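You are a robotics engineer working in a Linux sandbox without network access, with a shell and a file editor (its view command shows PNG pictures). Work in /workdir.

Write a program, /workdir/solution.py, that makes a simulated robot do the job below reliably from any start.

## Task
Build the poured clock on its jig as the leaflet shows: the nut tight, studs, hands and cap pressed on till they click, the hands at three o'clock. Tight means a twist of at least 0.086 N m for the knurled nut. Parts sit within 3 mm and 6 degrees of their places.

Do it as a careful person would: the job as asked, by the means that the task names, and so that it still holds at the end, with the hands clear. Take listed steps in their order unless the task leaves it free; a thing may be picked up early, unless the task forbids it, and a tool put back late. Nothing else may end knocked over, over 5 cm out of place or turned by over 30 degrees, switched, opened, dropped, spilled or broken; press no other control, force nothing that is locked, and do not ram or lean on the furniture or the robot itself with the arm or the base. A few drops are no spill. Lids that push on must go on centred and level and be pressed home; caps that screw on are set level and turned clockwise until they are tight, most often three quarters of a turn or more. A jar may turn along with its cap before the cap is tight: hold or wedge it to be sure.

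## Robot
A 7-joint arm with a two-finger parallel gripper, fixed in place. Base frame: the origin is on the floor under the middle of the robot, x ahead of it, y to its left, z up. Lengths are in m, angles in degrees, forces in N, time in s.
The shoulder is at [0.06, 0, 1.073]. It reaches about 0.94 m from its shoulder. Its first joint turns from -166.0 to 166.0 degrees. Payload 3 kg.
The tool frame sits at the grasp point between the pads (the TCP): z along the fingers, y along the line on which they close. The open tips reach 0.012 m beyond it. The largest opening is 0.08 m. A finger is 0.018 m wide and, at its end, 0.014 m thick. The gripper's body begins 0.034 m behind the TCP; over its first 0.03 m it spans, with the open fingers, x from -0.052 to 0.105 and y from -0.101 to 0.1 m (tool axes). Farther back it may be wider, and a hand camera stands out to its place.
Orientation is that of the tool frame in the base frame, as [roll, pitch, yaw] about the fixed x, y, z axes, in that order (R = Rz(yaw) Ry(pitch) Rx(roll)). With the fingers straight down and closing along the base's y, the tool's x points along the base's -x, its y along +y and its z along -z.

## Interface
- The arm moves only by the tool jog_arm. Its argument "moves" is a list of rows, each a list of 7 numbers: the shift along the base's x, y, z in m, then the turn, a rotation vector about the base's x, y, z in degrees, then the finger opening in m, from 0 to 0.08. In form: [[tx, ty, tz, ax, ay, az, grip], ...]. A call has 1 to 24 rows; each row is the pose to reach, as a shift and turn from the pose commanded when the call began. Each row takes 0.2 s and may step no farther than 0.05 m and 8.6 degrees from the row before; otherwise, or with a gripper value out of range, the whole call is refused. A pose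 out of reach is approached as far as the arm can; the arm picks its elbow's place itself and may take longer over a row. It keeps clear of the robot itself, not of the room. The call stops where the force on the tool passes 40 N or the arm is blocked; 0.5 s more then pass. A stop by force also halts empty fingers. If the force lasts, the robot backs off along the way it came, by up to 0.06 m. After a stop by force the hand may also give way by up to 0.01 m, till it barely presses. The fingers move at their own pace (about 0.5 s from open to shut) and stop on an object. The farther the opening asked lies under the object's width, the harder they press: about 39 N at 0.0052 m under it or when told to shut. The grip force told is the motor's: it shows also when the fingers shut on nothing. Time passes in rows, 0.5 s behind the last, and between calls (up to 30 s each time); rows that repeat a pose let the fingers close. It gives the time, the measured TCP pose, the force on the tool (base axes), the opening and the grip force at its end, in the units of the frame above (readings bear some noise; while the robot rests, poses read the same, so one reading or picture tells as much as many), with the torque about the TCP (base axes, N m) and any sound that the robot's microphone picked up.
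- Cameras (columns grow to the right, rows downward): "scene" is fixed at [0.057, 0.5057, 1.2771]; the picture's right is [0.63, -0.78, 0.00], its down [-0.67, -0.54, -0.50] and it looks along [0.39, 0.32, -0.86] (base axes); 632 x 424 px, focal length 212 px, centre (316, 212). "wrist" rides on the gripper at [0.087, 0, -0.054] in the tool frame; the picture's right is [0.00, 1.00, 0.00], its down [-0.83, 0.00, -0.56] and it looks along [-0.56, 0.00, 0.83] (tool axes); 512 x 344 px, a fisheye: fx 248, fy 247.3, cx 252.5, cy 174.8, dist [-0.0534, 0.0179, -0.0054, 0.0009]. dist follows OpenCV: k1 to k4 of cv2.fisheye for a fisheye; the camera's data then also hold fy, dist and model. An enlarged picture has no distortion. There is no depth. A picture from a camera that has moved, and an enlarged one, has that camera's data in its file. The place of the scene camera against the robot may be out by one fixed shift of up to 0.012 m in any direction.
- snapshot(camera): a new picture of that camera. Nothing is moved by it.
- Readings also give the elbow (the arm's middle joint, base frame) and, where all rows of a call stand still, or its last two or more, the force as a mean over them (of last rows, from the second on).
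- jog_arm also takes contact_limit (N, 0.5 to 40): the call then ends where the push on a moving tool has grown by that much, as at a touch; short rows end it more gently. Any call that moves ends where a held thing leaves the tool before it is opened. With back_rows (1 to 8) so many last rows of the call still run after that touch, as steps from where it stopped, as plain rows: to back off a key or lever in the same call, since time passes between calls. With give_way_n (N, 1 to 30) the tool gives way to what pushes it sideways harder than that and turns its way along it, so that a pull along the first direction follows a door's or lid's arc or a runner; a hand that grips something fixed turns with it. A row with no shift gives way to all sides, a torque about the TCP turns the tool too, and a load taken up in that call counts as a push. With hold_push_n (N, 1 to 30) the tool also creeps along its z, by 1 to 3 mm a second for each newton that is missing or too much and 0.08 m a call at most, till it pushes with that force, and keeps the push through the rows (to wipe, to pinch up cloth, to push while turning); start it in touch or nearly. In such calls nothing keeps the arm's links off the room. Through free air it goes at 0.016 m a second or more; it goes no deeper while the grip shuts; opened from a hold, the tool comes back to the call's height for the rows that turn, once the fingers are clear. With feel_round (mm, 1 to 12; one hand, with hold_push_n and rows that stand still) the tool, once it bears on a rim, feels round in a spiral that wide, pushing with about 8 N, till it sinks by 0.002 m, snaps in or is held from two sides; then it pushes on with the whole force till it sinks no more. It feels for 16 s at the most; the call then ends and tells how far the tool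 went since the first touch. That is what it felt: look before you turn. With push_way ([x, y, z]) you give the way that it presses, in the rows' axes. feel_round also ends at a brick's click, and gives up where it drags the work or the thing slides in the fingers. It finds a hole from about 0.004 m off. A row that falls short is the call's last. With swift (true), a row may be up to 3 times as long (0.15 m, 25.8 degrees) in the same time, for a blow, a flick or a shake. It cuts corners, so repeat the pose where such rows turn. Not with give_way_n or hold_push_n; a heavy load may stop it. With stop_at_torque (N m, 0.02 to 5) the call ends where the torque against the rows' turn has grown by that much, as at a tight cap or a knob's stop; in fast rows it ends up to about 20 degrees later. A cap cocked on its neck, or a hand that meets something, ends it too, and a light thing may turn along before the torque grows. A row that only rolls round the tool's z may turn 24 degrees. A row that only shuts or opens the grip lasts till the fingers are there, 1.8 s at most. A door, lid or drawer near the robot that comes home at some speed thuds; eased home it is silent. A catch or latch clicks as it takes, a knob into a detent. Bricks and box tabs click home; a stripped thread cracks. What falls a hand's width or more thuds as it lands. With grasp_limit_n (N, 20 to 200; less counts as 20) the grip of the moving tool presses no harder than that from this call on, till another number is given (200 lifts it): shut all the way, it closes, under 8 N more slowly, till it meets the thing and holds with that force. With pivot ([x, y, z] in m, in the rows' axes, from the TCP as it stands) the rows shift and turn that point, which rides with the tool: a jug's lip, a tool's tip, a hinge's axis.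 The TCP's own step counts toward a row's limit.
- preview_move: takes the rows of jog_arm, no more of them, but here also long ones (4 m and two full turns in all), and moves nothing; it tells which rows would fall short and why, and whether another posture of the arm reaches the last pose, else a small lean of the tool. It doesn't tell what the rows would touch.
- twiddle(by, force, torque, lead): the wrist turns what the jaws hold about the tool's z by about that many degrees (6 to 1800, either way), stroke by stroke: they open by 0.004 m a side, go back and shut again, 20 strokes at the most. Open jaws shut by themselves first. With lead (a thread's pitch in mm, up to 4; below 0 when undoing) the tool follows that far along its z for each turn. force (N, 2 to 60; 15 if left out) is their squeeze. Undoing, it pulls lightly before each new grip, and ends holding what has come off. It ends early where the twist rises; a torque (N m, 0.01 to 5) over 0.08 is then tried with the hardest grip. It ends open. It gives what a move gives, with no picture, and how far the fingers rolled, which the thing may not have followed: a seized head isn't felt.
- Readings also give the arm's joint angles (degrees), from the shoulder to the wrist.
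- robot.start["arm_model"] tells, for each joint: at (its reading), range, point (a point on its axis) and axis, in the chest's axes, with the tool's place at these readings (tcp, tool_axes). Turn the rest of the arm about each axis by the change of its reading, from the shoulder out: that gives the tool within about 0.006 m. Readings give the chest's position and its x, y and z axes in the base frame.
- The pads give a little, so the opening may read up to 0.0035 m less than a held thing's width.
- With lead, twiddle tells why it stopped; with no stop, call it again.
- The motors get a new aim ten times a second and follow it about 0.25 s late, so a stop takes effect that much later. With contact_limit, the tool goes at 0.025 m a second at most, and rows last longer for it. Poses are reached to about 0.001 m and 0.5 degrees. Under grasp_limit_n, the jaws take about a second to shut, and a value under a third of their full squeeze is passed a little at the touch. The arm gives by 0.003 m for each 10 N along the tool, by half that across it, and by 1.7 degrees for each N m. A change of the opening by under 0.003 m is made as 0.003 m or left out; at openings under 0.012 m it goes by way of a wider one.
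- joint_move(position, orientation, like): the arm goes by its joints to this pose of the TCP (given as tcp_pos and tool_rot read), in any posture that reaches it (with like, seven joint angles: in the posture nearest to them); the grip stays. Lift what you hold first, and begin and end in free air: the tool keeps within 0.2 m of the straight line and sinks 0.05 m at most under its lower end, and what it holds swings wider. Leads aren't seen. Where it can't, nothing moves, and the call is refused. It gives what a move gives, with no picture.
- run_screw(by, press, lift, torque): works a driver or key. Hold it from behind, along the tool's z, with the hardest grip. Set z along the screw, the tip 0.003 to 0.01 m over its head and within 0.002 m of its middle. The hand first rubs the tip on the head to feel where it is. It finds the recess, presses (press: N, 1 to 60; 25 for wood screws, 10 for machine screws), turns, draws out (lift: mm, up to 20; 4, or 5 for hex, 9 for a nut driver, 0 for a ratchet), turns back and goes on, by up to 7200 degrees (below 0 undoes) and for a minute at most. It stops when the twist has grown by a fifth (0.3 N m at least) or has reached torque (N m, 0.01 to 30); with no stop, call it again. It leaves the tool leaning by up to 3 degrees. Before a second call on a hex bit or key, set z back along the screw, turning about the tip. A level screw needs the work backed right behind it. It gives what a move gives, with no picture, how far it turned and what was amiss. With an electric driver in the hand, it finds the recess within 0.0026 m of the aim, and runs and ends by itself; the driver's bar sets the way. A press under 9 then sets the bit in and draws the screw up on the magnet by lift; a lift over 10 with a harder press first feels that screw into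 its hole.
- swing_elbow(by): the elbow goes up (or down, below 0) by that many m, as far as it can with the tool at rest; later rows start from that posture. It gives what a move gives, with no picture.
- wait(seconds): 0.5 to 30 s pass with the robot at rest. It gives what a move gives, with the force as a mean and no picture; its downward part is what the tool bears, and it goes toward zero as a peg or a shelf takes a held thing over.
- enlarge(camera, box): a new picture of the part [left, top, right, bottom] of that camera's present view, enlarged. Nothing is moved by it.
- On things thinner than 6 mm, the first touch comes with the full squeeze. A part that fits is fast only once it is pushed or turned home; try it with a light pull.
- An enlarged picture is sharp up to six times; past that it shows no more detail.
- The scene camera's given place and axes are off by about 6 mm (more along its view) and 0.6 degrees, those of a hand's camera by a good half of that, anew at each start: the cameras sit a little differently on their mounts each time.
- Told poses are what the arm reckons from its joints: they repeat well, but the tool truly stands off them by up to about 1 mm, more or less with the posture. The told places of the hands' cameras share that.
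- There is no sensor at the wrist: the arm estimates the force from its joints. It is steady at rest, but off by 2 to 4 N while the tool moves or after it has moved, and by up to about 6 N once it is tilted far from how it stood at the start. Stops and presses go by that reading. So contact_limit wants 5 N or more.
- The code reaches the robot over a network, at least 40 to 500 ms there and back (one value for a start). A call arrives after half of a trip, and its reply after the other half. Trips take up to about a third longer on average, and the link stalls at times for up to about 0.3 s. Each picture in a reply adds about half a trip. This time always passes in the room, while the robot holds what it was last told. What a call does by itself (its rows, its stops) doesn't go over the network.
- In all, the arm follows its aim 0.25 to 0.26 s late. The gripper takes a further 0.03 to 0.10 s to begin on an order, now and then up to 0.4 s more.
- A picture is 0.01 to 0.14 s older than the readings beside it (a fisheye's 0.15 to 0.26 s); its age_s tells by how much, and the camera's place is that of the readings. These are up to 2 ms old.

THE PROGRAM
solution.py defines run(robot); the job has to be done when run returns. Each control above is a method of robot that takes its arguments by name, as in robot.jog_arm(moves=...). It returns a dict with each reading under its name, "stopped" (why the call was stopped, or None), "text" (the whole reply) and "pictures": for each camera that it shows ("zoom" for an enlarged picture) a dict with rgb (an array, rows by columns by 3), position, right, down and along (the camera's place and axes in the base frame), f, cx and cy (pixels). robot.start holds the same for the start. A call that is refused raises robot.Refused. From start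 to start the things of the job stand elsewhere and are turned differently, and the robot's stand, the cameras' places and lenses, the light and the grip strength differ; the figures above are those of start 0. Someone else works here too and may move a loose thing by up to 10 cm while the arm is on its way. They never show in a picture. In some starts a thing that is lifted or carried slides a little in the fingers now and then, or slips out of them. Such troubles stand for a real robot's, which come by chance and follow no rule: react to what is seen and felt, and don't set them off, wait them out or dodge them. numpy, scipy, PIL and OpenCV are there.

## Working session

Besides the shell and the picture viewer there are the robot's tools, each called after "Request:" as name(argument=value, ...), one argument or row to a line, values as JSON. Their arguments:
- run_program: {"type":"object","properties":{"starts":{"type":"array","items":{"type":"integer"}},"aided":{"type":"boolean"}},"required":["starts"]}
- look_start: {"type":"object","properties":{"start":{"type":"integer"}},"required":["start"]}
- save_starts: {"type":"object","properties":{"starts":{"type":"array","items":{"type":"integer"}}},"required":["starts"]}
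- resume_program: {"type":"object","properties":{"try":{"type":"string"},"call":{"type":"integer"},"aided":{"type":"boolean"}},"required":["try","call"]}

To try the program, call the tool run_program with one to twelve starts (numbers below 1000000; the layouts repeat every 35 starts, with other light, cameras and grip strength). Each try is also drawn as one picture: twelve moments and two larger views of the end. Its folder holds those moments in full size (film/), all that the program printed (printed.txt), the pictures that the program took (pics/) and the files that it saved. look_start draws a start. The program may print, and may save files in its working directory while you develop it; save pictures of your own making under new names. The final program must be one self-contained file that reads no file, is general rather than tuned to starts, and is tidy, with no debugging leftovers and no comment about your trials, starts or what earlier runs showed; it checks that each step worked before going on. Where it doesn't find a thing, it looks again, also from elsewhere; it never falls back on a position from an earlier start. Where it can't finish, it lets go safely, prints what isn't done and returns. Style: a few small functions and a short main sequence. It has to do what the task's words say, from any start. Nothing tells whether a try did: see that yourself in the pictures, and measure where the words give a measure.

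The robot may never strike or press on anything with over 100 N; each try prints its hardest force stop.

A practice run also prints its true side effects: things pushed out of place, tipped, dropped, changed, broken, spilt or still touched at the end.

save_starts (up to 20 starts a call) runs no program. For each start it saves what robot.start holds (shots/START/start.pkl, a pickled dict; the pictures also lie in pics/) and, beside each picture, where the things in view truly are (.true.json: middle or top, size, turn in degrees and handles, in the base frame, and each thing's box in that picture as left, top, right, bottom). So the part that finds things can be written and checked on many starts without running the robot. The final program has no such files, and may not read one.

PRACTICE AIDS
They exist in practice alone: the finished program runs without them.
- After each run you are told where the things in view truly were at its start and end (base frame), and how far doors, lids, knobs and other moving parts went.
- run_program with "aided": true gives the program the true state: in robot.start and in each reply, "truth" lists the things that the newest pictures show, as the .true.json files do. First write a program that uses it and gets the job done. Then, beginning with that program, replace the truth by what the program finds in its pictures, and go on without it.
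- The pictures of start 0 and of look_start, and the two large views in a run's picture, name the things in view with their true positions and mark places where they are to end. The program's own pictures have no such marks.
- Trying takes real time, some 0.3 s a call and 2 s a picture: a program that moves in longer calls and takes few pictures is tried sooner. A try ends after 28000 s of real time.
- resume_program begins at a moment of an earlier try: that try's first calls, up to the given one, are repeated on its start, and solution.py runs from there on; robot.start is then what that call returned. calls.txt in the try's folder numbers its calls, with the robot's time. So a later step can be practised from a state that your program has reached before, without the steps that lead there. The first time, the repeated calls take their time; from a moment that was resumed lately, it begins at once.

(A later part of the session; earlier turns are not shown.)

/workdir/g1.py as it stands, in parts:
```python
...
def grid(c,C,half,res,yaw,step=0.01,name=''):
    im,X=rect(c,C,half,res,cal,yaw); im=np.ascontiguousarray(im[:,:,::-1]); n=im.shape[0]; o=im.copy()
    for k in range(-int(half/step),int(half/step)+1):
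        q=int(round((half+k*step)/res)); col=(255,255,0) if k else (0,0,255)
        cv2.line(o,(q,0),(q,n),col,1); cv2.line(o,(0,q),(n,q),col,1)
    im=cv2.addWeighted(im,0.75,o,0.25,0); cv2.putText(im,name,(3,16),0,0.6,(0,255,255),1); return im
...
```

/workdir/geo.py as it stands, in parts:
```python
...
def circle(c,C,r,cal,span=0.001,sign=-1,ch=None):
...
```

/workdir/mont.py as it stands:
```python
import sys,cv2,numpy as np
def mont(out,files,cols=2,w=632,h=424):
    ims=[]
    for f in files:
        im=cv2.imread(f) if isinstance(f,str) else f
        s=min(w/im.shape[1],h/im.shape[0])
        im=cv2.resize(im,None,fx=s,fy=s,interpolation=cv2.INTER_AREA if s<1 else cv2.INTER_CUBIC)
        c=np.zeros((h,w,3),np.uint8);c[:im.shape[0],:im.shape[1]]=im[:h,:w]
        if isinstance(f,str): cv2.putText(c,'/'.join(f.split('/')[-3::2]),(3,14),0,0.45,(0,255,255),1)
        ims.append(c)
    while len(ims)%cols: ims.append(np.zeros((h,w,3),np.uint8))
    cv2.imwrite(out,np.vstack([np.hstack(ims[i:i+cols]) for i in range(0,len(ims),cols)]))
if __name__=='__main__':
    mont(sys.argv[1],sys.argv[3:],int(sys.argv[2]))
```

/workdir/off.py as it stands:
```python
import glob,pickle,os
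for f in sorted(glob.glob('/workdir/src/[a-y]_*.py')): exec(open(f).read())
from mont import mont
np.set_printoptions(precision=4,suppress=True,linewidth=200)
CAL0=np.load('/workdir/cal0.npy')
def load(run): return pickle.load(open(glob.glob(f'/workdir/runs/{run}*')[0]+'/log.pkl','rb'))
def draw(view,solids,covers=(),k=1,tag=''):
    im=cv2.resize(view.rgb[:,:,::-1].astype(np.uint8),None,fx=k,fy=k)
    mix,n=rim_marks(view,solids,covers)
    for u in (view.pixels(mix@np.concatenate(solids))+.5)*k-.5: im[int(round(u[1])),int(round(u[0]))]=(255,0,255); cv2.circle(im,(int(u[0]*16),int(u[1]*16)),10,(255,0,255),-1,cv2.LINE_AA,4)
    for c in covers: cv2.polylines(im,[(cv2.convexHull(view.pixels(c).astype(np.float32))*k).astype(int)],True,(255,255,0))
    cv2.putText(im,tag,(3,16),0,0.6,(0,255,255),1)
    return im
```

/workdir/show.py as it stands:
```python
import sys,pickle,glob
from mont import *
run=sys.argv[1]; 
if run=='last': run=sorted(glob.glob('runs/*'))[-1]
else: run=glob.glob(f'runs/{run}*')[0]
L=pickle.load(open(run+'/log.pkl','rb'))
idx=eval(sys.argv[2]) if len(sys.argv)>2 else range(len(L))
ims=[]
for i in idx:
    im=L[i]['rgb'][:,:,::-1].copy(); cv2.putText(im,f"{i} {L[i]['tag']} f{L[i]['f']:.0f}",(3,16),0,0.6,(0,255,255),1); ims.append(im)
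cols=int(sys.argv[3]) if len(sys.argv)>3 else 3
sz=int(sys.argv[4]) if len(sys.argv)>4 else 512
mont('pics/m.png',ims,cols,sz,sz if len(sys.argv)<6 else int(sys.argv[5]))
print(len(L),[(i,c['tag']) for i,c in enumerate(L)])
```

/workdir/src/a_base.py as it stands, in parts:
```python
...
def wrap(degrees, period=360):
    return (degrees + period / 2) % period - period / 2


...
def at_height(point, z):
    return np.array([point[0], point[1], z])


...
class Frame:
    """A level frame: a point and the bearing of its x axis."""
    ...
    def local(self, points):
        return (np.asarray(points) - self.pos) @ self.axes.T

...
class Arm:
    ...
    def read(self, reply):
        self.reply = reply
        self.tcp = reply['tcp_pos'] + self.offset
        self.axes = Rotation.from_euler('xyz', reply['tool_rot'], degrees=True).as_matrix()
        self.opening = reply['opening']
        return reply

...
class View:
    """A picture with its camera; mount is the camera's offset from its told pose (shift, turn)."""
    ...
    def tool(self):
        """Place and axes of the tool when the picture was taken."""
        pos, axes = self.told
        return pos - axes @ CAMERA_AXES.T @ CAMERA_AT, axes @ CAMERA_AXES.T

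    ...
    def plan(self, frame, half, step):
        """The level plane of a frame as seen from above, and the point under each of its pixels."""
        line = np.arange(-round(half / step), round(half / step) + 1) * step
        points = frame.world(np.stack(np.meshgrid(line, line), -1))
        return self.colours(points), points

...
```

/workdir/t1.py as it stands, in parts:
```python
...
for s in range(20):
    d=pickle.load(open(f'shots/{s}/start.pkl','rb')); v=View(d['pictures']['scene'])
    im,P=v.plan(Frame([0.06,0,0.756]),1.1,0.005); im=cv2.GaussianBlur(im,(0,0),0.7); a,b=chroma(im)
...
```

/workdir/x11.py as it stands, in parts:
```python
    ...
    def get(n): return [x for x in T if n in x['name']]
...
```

```bash
cd /workdir; ls -la --time-style=full-iso runs | tail -8
```

```text
drwxr-xr-x  4 agent agent 4096 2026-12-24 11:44:49.348484378 +0000 021_start0
drwxr-xr-x  4 agent agent 4096 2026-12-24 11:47:59.264484378 +0000 022_start0
drwxr-xr-x  4 agent agent 4096 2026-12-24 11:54:48.536484378 +0000 023_start1
drwxr-xr-x  4 agent agent 4096 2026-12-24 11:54:23.568484378 +0000 023_start11
drwxr-xr-x  4 agent agent 4096 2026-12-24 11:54:14.496484378 +0000 023_start13
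drwxr-xr-x  4 agent agent 4096 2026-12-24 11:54:24.756484378 +0000 023_start17
drwxr-xr-x  4 agent agent 4096 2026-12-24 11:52:41.548484378 +0000 023_start5
drwxr-xr-x  4 agent agent 4096 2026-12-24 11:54:09.296484378 +0000 023_start8
```

```bash
cd /workdir
python show.py 023_start8 "range(len(L))" 7 280
```

```text
25 [(0, 'jigwide'), (1, 'jig'), (2, 'facewide'), (3, 'face'), (4, 'cal'), (5, 'cal'), (6, 'cal'), (7, 'cal'), (8, 'nest'), (9, 'move'), (10, 'move'), (11, 'rightwide'), (12, 'right'), (13, 'right'), (14, 'rubber'), (15, 'brass'), (16, 'nut'), (17, 'gold hour stud'), (18, 'white hour stud'), (19, 'white hour stud'), (20, 'white hour stud'), (21, 'white hour stud'), (22, 'white hour stud'), (23, 'gold hour stud'), (24, 'white hour stud')]
```

View /workdir/pics/m.png

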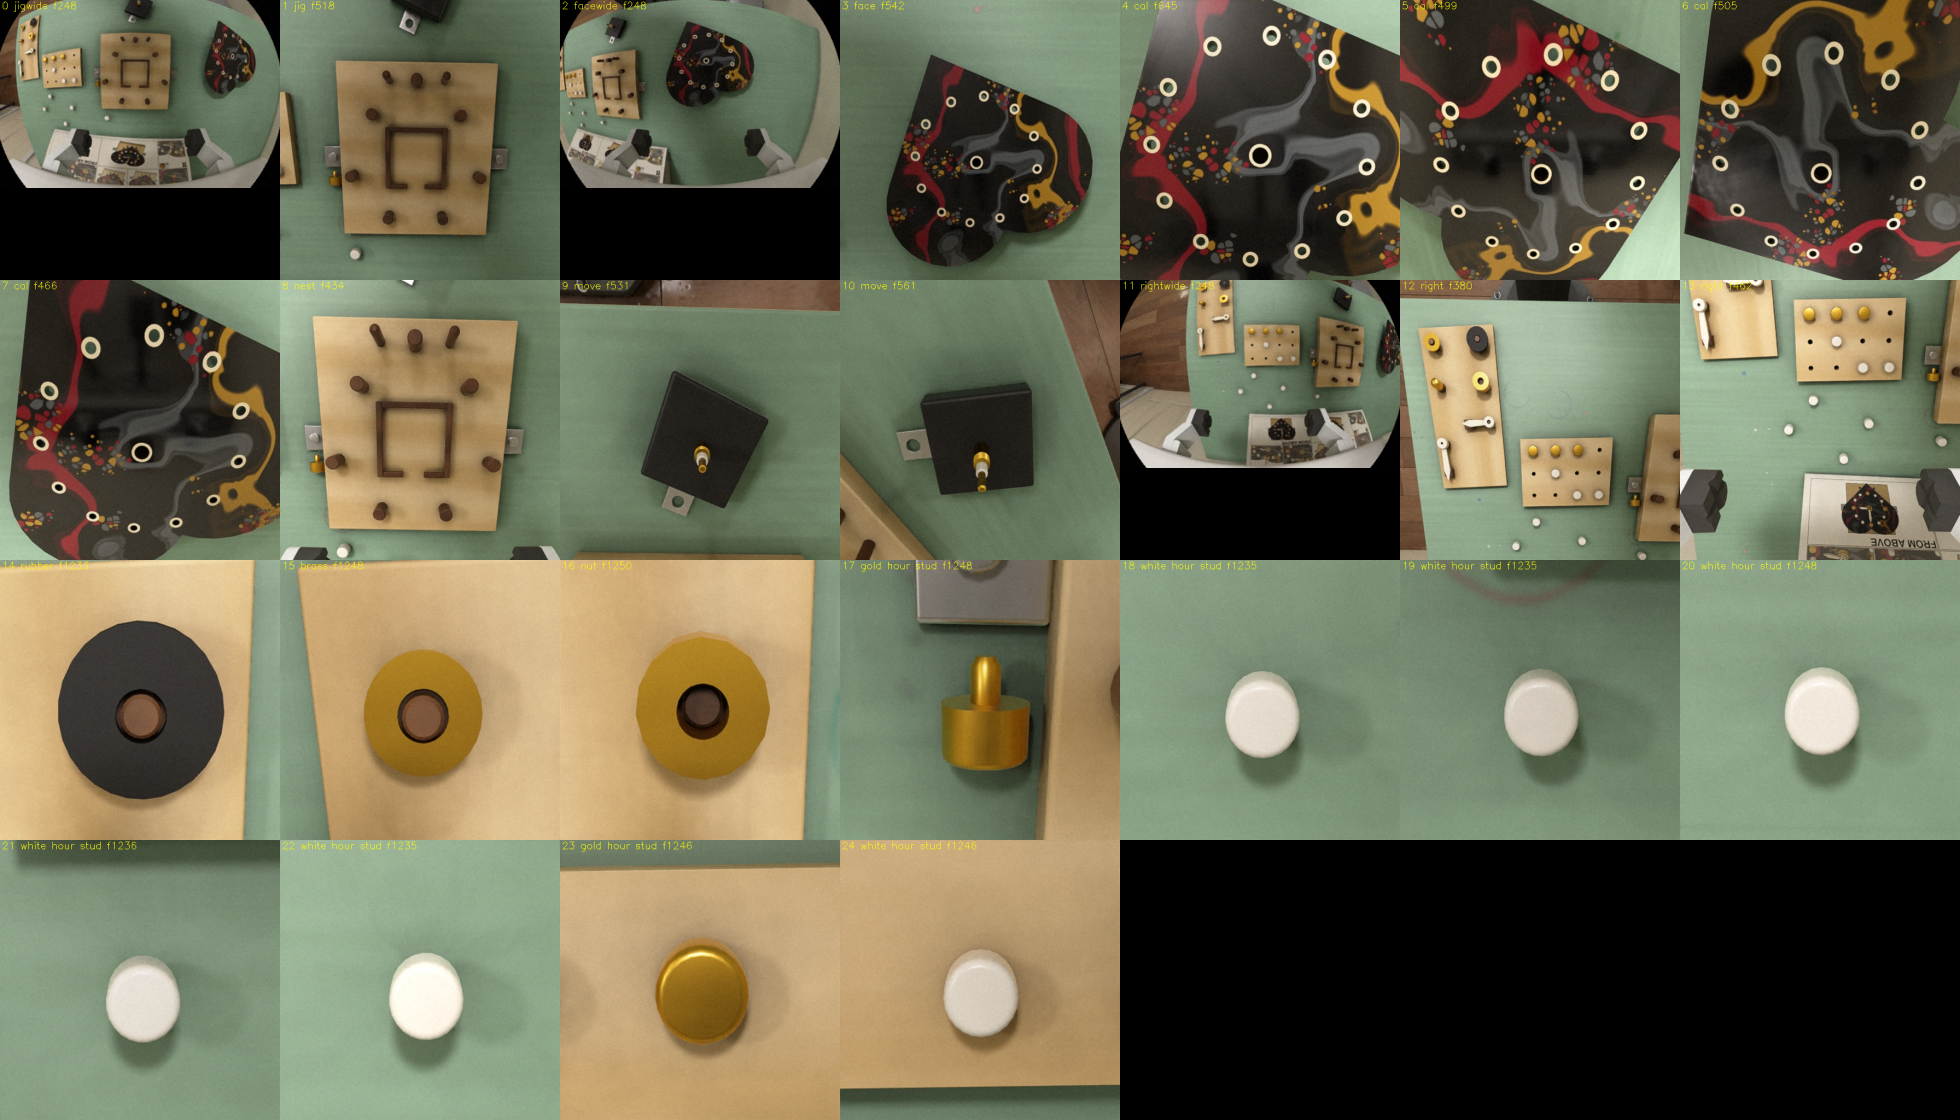

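```bash
cd /workdir && python - <<'EOF'
import pickle,cv2
from mont import mont
ims=[]
for s in (1,11,13,17):
    L=pickle.load(open(f'runs/023_start{s}/log.pkl','rb'))
    tags=[c['tag'] for c in L]
    idx=[0,1,4,9,12]+[i for i,t in enumerate(tags) if t in('cap','hour hand','nut')][:2]+[i for i,t in enumerate(tags) if 'stud' in t][:7]
    idx+= [0]*(14-len(idx))
    for i in idx:
        im=L[i]['rgb'][:,:,::-1].copy(); cv2.putText(im,f"{s}:{i} {L[i]['tag']}",(3,26),0,1,(0,255,255),2); ims.append(im)
mont('pics/m.png',ims,7,270,270)
EOF
```

```text
(no output)
```

View /workdir/pics/m.png

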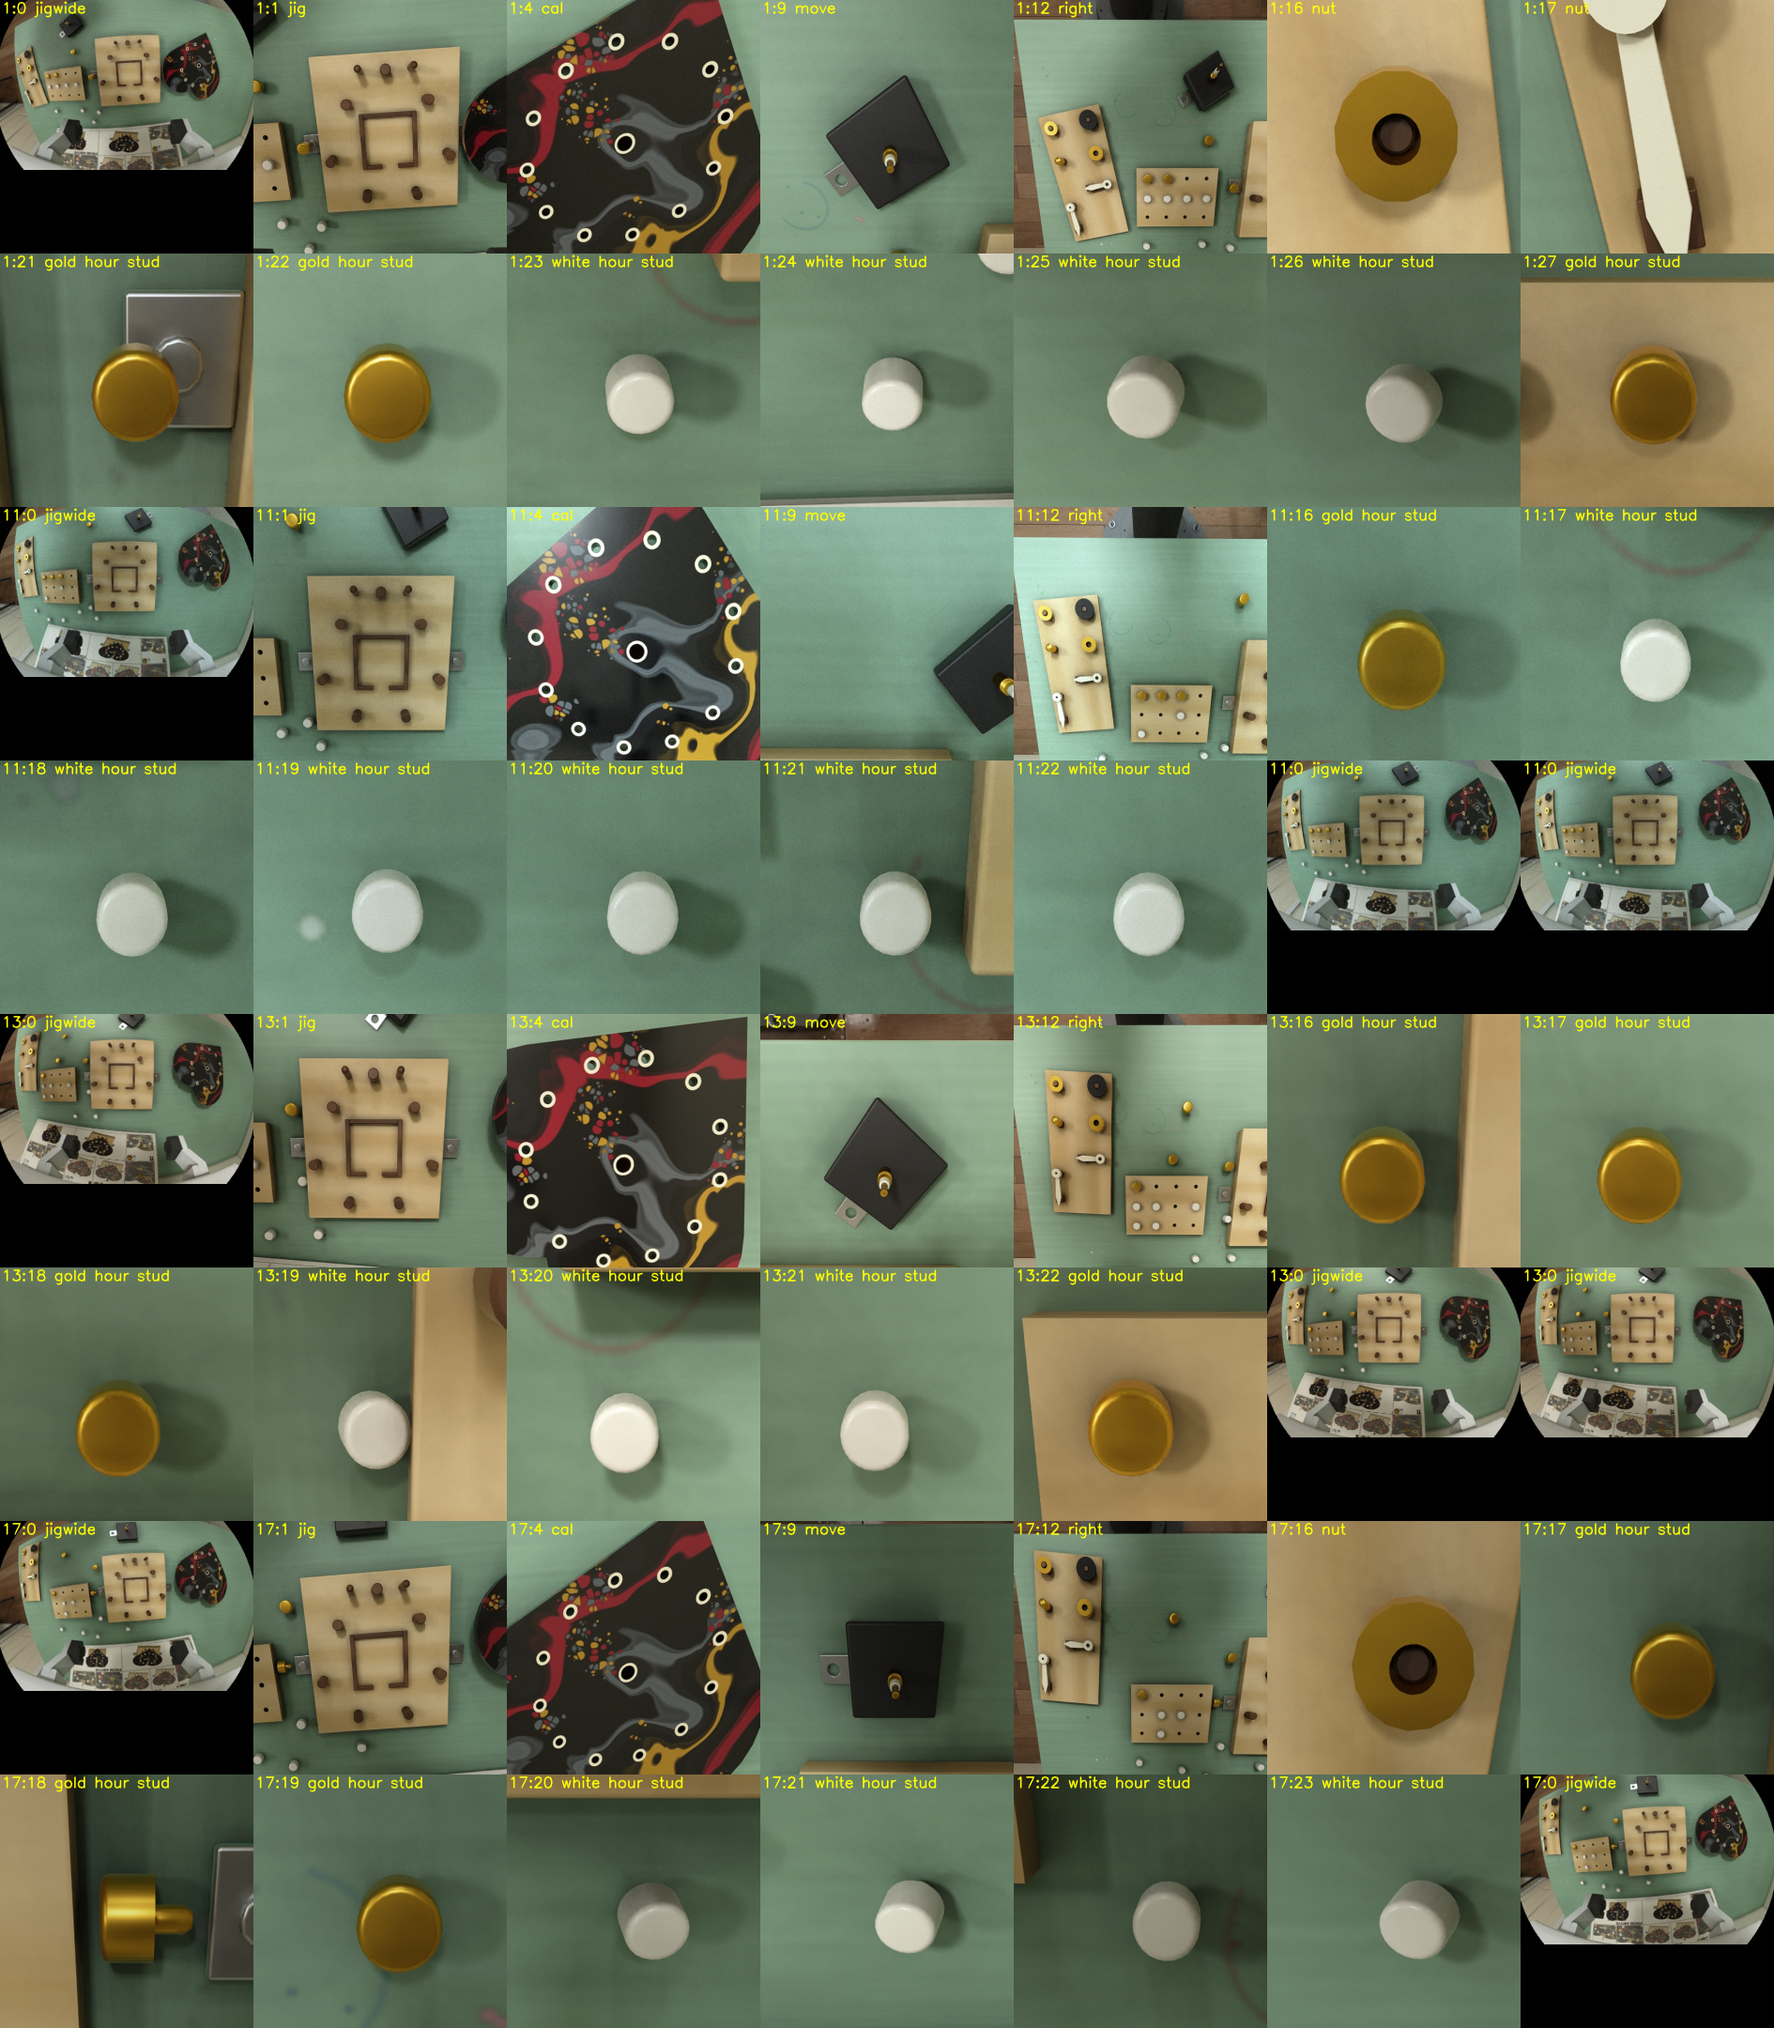

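```bash
cd /workdir && cat > c1.py <<'EOF'
exec(open('off.py').read())
import json
lay=pickle.load(open('lay.pkl','rb'))
import matplotlib; matplotlib.use('Agg'); import matplotlib.pyplot as plt
fig,ax=plt.subplots(2,3,figsize=(18,11))
for s,A in zip((1,8,11,13,17),ax.ravel()):
    L=pickle.load(open(f'runs/023_start{s}/log.pkl','rb'))
    for c in L:
        if 'wide' in c['tag'] or c['tag'] in('cal','face'): continue
        im=cv2.GaussianBlur(c['rgb'].astype(np.float32),(0,0),1.2)
        p=(im[180:330:4,180:330:4] if 'stud' in c['tag'] else im[::12,::12]).reshape(-1,3); l=np.log(p+8)
        A.scatter(l[:,0]-l[:,1],l[:,2]-l[:,1],c=p/255,s=3)
    A.set_xlim(-.5,.7); A.set_ylim(-2,.4); A.grid(); A.set_title(str(s)); A.set_facecolor('lightblue')
    g=[]
    for c in L:
        l=np.log(c['rgb'].astype(np.float32)+8); a=l[...,0]-l[...,1]; b=l[...,2]-l[...,1]; m=a<-0.1
        if m.mean()>0.2: g.append([np.median(a[m]),np.median(b[m]),np.median(c['rgb'][...,1][m])])
    print(s,np.array(g).min(0),np.array(g).max(0))
plt.tight_layout(); plt.savefig('pics/m.png',dpi=95)
for s in range(20):
    T=[]
    for f in glob.glob(f'shots/{s}/pics/*.true.json'): T+=json.load(open(f))['things']
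    J=Frame(lay[s]['J'],lay[s]['jy'])
    for t in T:
        if 'leaflet' in t['name']: print(s,J.local(t['centre']),t['size'],wrap(t['yaw']-J.yaw).round()); break
for s in (1,8,11,13,17):
    T=pickle.load(open(f'runs/023_start{s}/truth.pkl','rb')); J=Frame(lay[s]['J'],lay[s]['jy']); print(s,[(t['name'][:8],J.local(t['centre']).round(3).tolist()) for t in T if 'stud' not in t['name'] or t['centre'][2]<.753])
EOF
python c1.py
```

```text
Traceback (most recent call last):
  File "/workdir/c1.py", line 4, in <module>
    import matplotlib; matplotlib.use('Agg'); import matplotlib.pyplot as plt
    ^^^^^^^^^^^^^^^^^
ModuleNotFoundError: No module named 'matplotlib'
```

View /workdir/pics/m.png

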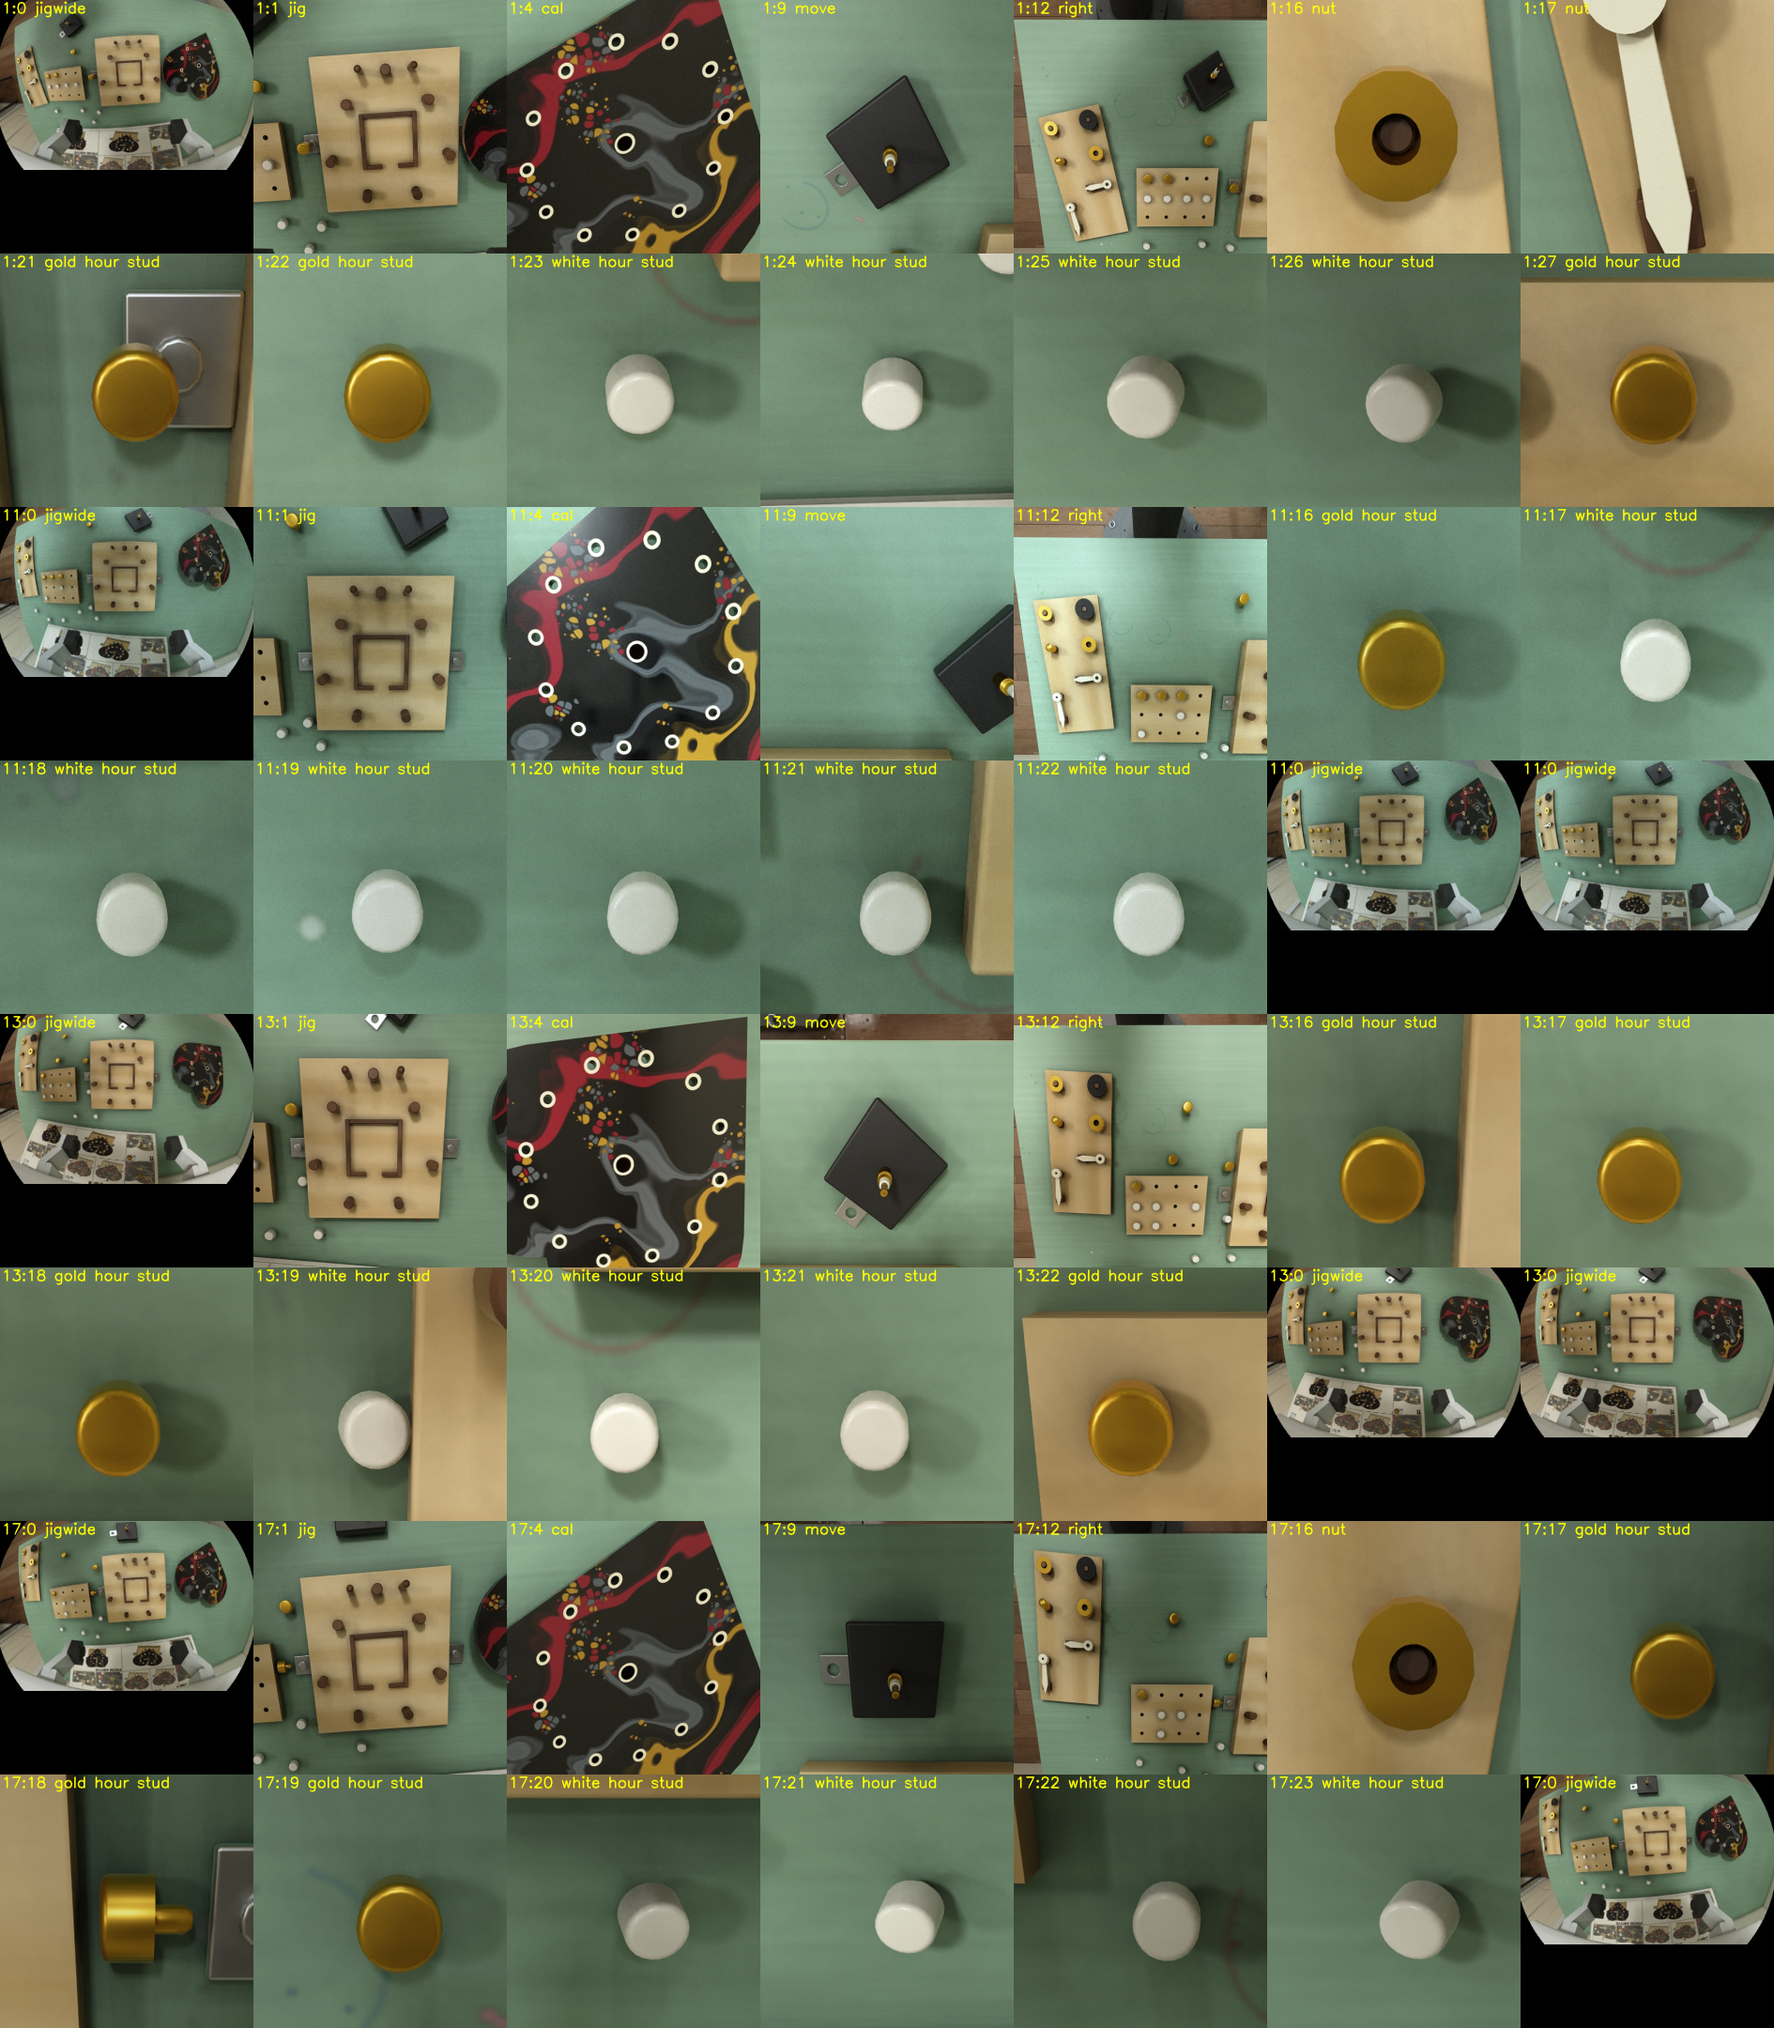

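```bash
cd /workdir && python - <<'EOF'
s=open('c1.py').read()
s=s.replace("import matplotlib; matplotlib.use('Agg'); import matplotlib.pyplot as plt\nfig,ax=plt.subplots(2,3,figsize=(18,11))","ax=[np.full((640,300,3),(230,200,160),np.uint8) for _ in range(5)]")
s=s.replace("ax.ravel()","ax")
s=s.replace("        A.scatter(l[:,0]-l[:,1],l[:,2]-l[:,1],c=p/255,s=3)","        A[np.clip(((.4-(l[:,2]-l[:,1]))*250).astype(int),0,639),np.clip(((l[:,0]-l[:,1]+.5)*250).astype(int),0,299)]=p[:,::-1]")
s=s.replace("    A.set_xlim(-.5,.7); A.set_ylim(-2,.4); A.grid(); A.set_title(str(s)); A.set_facecolor('lightblue')","    A[100::125,::3]=(0,0,255); A[::3,125::125]=(0,0,255); A[:,0]=0")
s=s.replace("plt.tight_layout(); plt.savefig('pics/m.png',dpi=95)","cv2.imwrite('pics/m.png',np.hstack(ax))")
open('c1.py','w').write(s)
EOF
python c1.py
```

```text
1 [ -0.1981  -0.2123 103.    ] [ -0.1728  -0.1734 152.    ]
8 [ -0.1593  -0.2207 104.    ] [ -0.1324  -0.1665 173.    ]
11 [ -0.2638  -0.1929 110.    ] [ -0.1376  -0.087  170.    ]
13 [-0.1767 -0.2624 95.    ] [ -0.151   -0.1876 163.    ]
17 [-0.2089 -0.2757 69.    ] [ -0.1876  -0.1788 160.    ]
1 [('clock mo', [0.159, -0.152]), ('heart cl', [-0.206, -0.027]), ('rubber w', [0.333, -0.103]), ('brass wa', [0.392, -0.091]), ('gold hou', [0.099, 0.001]), ('gold hou', [0.145, -0.074]), ('knurled ', [0.324, -0.054]), ('hour han', [0.325, -0.003]), ('minute h', [0.368, 0.056]), ('centre c', [0.383, -0.042]), ('white ho', [0.09, 0.11]), ('white ho', [0.112, 0.145]), ('white ho', [0.142, 0.103]), ('white ho', [0.244, 0.106])]
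8 [('clock mo', [-0.001, -0.168]), ('heart cl', [-0.257, -0.065]), ('rubber w', [0.333, -0.193]), ('gold hou', [0.102, 0.022]), ('white ho', [0.185, 0.089]), ('white ho', [0.082, 0.117]), ('white ho', [0.219, 0.142]), ('white ho', [0.261, 0.055]), ('white ho', [0.296, 0.096]), ('knurled ', [0.331, -0.142]), ('brass wa', [0.393, -0.191])]
11 [('clock mo', [-0.045, -0.16]), ('heart cl', [-0.25, -0.079]), ('rubber w', [0.336, -0.127]), ('brass wa', [0.396, -0.122]), ('gold hou', [0.099, -0.144]), ('white ho', [0.084, 0.128]), ('white ho', [0.135, 0.109]), ('white ho', [0.323, 0.117]), ('white ho', [0.201, 0.143]), ('white ho', [0.099, 0.094]), ('white ho', [0.265, 0.146]), ('clock mo', [-0.129, -0.151])]
13 [('clock mo', [-0.013, -0.183]), ('heart cl', [-0.245, -0.057]), ('rubber w', [0.313, -0.171]), ('brass wa', [0.372, -0.174]), ('gold hou', [0.105, -0.06]), ('gold hou', [0.178, -0.145]), ('gold hou', [0.198, -0.071]), ('white ho', [0.099, 0.027]), ('white ho', [0.083, 0.099]), ('white ho', [0.148, 0.101])]
17 [('clock mo', [0.027, -0.179]), ('heart cl', [-0.216, -0.064]), ('rubber w', [0.334, -0.195]), ('brass wa', [0.393, -0.199]), ('gold hou', [0.11, -0.08]), ('gold hou', [0.123, -0.009]), ('gold hou', [0.205, -0.135]), ('white ho', [0.033, 0.108]), ('white ho', [0.13, 0.13]), ('white ho', [0.111, 0.069]), ('white ho', [0.178, 0.116]), ('knurled ', [0.337, -0.145]), ('white ho', [0.258, 0.101])]
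```

View /workdir/pics/m.png

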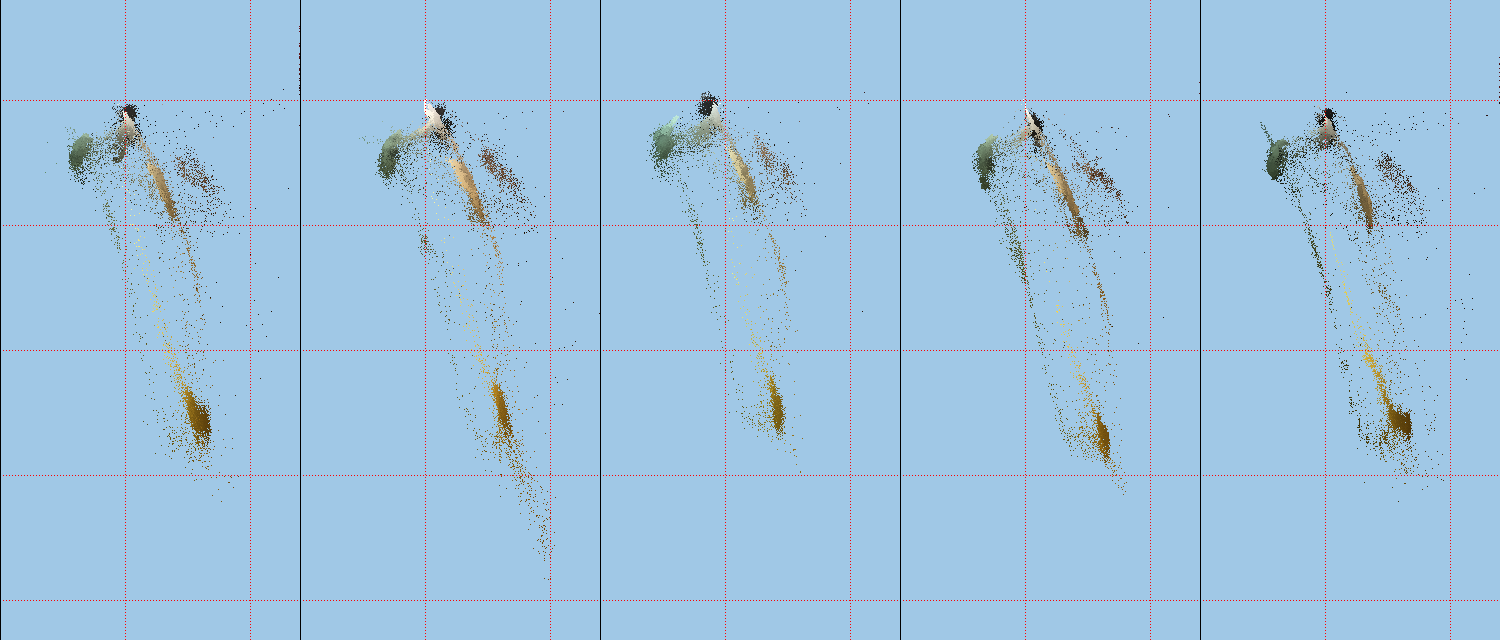

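```bash
cd /workdir && cat x3.py x6.py x7.py | cut -c1-260; cat > c2.py <<'EOF'
exec(open('off.py').read())
for s in (1,8,11,13,17):
    L=pickle.load(open(f'runs/023_start{s}/log.pkl','rb'))
    D=np.array([View(c).tool()[0]-c['tp'] for c in L])*1e3
    print(s,D.mean(0),D.std(0)); 
    if s in(1,8): print(D.T.round(1))
import json
lay=pickle.load(open('lay.pkl','rb'))
for s in (0,1,8,11,13,17):
    for f in glob.glob(f'runs/*_start{s}/log.pkl'):
        for c in pickle.load(open(f,'rb')):
            if isinstance(c,dict):
              for t in c.get('truth') or []:
                if 'leaflet' in t['name']: print(s,Frame(lay[s]['J'],lay[s]['jy']).local(t['centre']),t['size'],t['yaw']-lay[s]['jy']); break
EOF
python c2.py | uniq
```

```text
def run(robot):
    a,e=begin(robot); N=('heart',)
    H=np.array([0.1497,0.6769,0.772]); up=29.3; u=unit(up)
    def C(th): return H+0.04*u+0.131*(-np.cos(np.radians(th))*u+np.sin(np.radians(th))*UP)
    def S(th,t,w): return scoop(C(th),up,t,w)
    def seg(A,B,n): return [S(*(np.array(A)+(np.array(B)-A)*min(1,k/n))) for k in range(1,n+2)]
    def shots(t):
        brief(a,t,N); keep(a,robot.enlarge(camera='wrist',box=[112,20,392,300]),t,N); keep(a,robot.enlarge(camera='wrist',box=[192,10,312,130]),t); keep(a,robot.enlarge(camera='wrist',box=[192,120,312,240]),t); keep(a,robot.enlarge(camera='wrist',box=[192,220,
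    p,ang,w=scoop(C(0)-0.045*u-0.0015*UP,up,48,0.05)
    a.travel(p+0.10*UP,*ang,grip=w); a.move(p+0.02*UP); a.move(p,step=0.005,contact_limit=8)
    a.move(p+0.045*u,step=0.005,rest=2)
    a.follow(seg((0,48,0.05),(8,42,0.04),8)+seg((8,42,0.04),(12,37,0.028),6))
    p,ang,w=S(12,37,0.02); a.follow([(p,ang,0.0)]*6); brief(a,'pinch')
    a.follow([(p,R,0.0) for p,R,w in seg((12,37,0.02),(22,25,0.009),10)]); brief(a,'22')
    a.move(at_height(a.pos,0.875),[up+90,0,80],step=0.008,rest=2); shots('level'); scene(a,H+0.08*UP,0.13,'s')
    if a.opening<0.003: return
    a.move(at_height(NEST-0.083*unit(45),0.86),[135,0,80],step=0.02,rest=2); shots('over'); scene(a,at_height(NEST,0.83),0.13,'s');  keep(a,robot.snapshot(camera='wrist'),'wide'); a.move(rest=1)
def run(robot):
    a,e=begin(robot); N=('nut','heart'); robot=a.robot
    for k in range(4):
        r=a.read(robot.twiddle(by=1080,force=15,lead=1.0,torque=0.12)); print(r['text'].split('\n')[-4:]); brief(a,'tw'); hand(a,'tw',45,N)
        if r.get('fingers rolled',0)<1000: break
    a.resync(); a.grip=0.034; a.move(rest=1)
def run(robot):
    a,e=begin(robot); N=('nut','heart'); robot=a.robot
    a.move(at_height(a.pos,0.799),grip=0.03,step=0.003,rest=1); hand(a,'tw',45)
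    def show(t):
        r=a.reply; T={x['name'][:7]:(x['yaw'],x['foot_top_z'][0]) for x in r['truth'] if x['name'][:5] in('knurl','heart','brass','clock') and 'leaf' not in x['name']}
        print(t,round(bearing(a.axes[:,1])-90,1),a.tcp,r['moment'][2],list(T.values()))
    for t in (0.12,0.12,0.16,0.16,0.2,0.2,0.25,0.3,0.4,0.6):
        a.read(robot.twiddle(by=90,force=15,lead=1.25,torque=t)); show(t)
1 [-0.3308  1.3262 -0.0133] [0.1466 0.1961 0.2091]
[[-0.3 -0.3 -0.2 -0.2 -0.4 -0.6 -0.2 -0.1 -0.2 -0.4 -0.5 -0.3 -0.3 -0.3 -0.4 -0.6 -0.4 -0.2 -0.5 -0.3 -0.2 -0.1 -0.2 -0.4 -0.7 -0.4 -0.3 -0.3 -0.4]
 [ 1.2  1.2  1.1  1.1  1.3  1.5  1.4  1.6  1.8  1.3  1.   1.1  1.1  1.1  1.5  1.4  1.4  1.5  1.6  1.3  1.3  1.5  1.2  1.3  1.2  1.5  1.   1.6  1.3]
 [ 0.1  0.2 -0.1 -0.3 -0.2  0.   0.1  0.2  0.5 -0.   0.3 -0.1 -0.1  0.  -0.2 -0.3 -0.1 -0.1  0.1  0.3 -0.1  0.2 -0.1  0.1 -0.1 -0.1 -0.5 -0.2  0.3]]
8 [-0.9623 -0.6287  0.0661] [0.1256 0.1417 0.1558]
[[-0.7 -0.8 -0.8 -0.8 -1.  -1.1 -1.1 -1.2 -1.1 -0.9 -1.1 -0.9 -0.9 -0.9 -0.7 -0.9 -1.  -0.9 -1.  -1.  -1.1 -1.  -0.9 -1.1 -1. ]
 [-0.5 -0.5 -0.6 -0.7 -0.5 -0.8 -0.6 -0.7 -0.7 -0.3 -0.5 -0.5 -0.5 -0.5 -0.8 -0.6 -0.9 -0.5 -0.7 -0.9 -0.7 -0.7 -0.7 -0.7 -0.8]
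 [ 0.   0.   0.2  0.3  0.3  0.3 -0.1 -0.   0.1  0.3  0.1  0.1  0.1  0.1  0.1 -0.2 -0.   0.1 -0.   0.3 -0.2  0.   0.1 -0.  -0.2]]
11 [-0.9572  0.7802  0.0894] [0.1636 0.166  0.1434]
13 [ 0.0986 -0.9204  0.06  ] [0.1931 0.1212 0.1215]
17 [0.5243 0.7482 0.0746] [0.1632 0.1549 0.1599]
0 [0.023 0.27 ] [0.42, 0.193, 0.265] -3.0856170654296875
```

```bash
cd /workdir && cat > c3.py <<'EOF'
exec(open('off.py').read())
import json
lay=pickle.load(open('lay.pkl','rb')); ims=[]
for s in range(20):
    d=pickle.load(open(f'shots/{s}/start.pkl','rb')); v=View(d['pictures']['scene'])
    J=Frame(at_height(lay[s]['J'],0.74),lay[s]['jy'])
    im,P=v.plan(J,0.5,0.002); im=im[:,:,::-1].astype(np.uint8).copy()
    for y in (0.15,0.2): cv2.line(im,(0,int(250+y/0.002)),(500,int(250+y/0.002)),(0,0,255))
    T=[]
    for f in glob.glob(f'shots/{s}/pics/*.true.json'): T+=json.load(open(f))['things']
    for t in T:
        if 'stud' in t['name'] and t['centre'][2]<.753: cv2.circle(im,tuple((250+J.local(t['centre'])/0.002).astype(int).tolist()),5,(255,0,255))
    im=im[::-1][60:400].copy(); cv2.putText(im,str(s),(5,30),0,1,(0,255,255),2); ims.append(im)
mont('pics/m.png',ims,4,500,340)
EOF
python c3.py
```

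```text
(no output)
```

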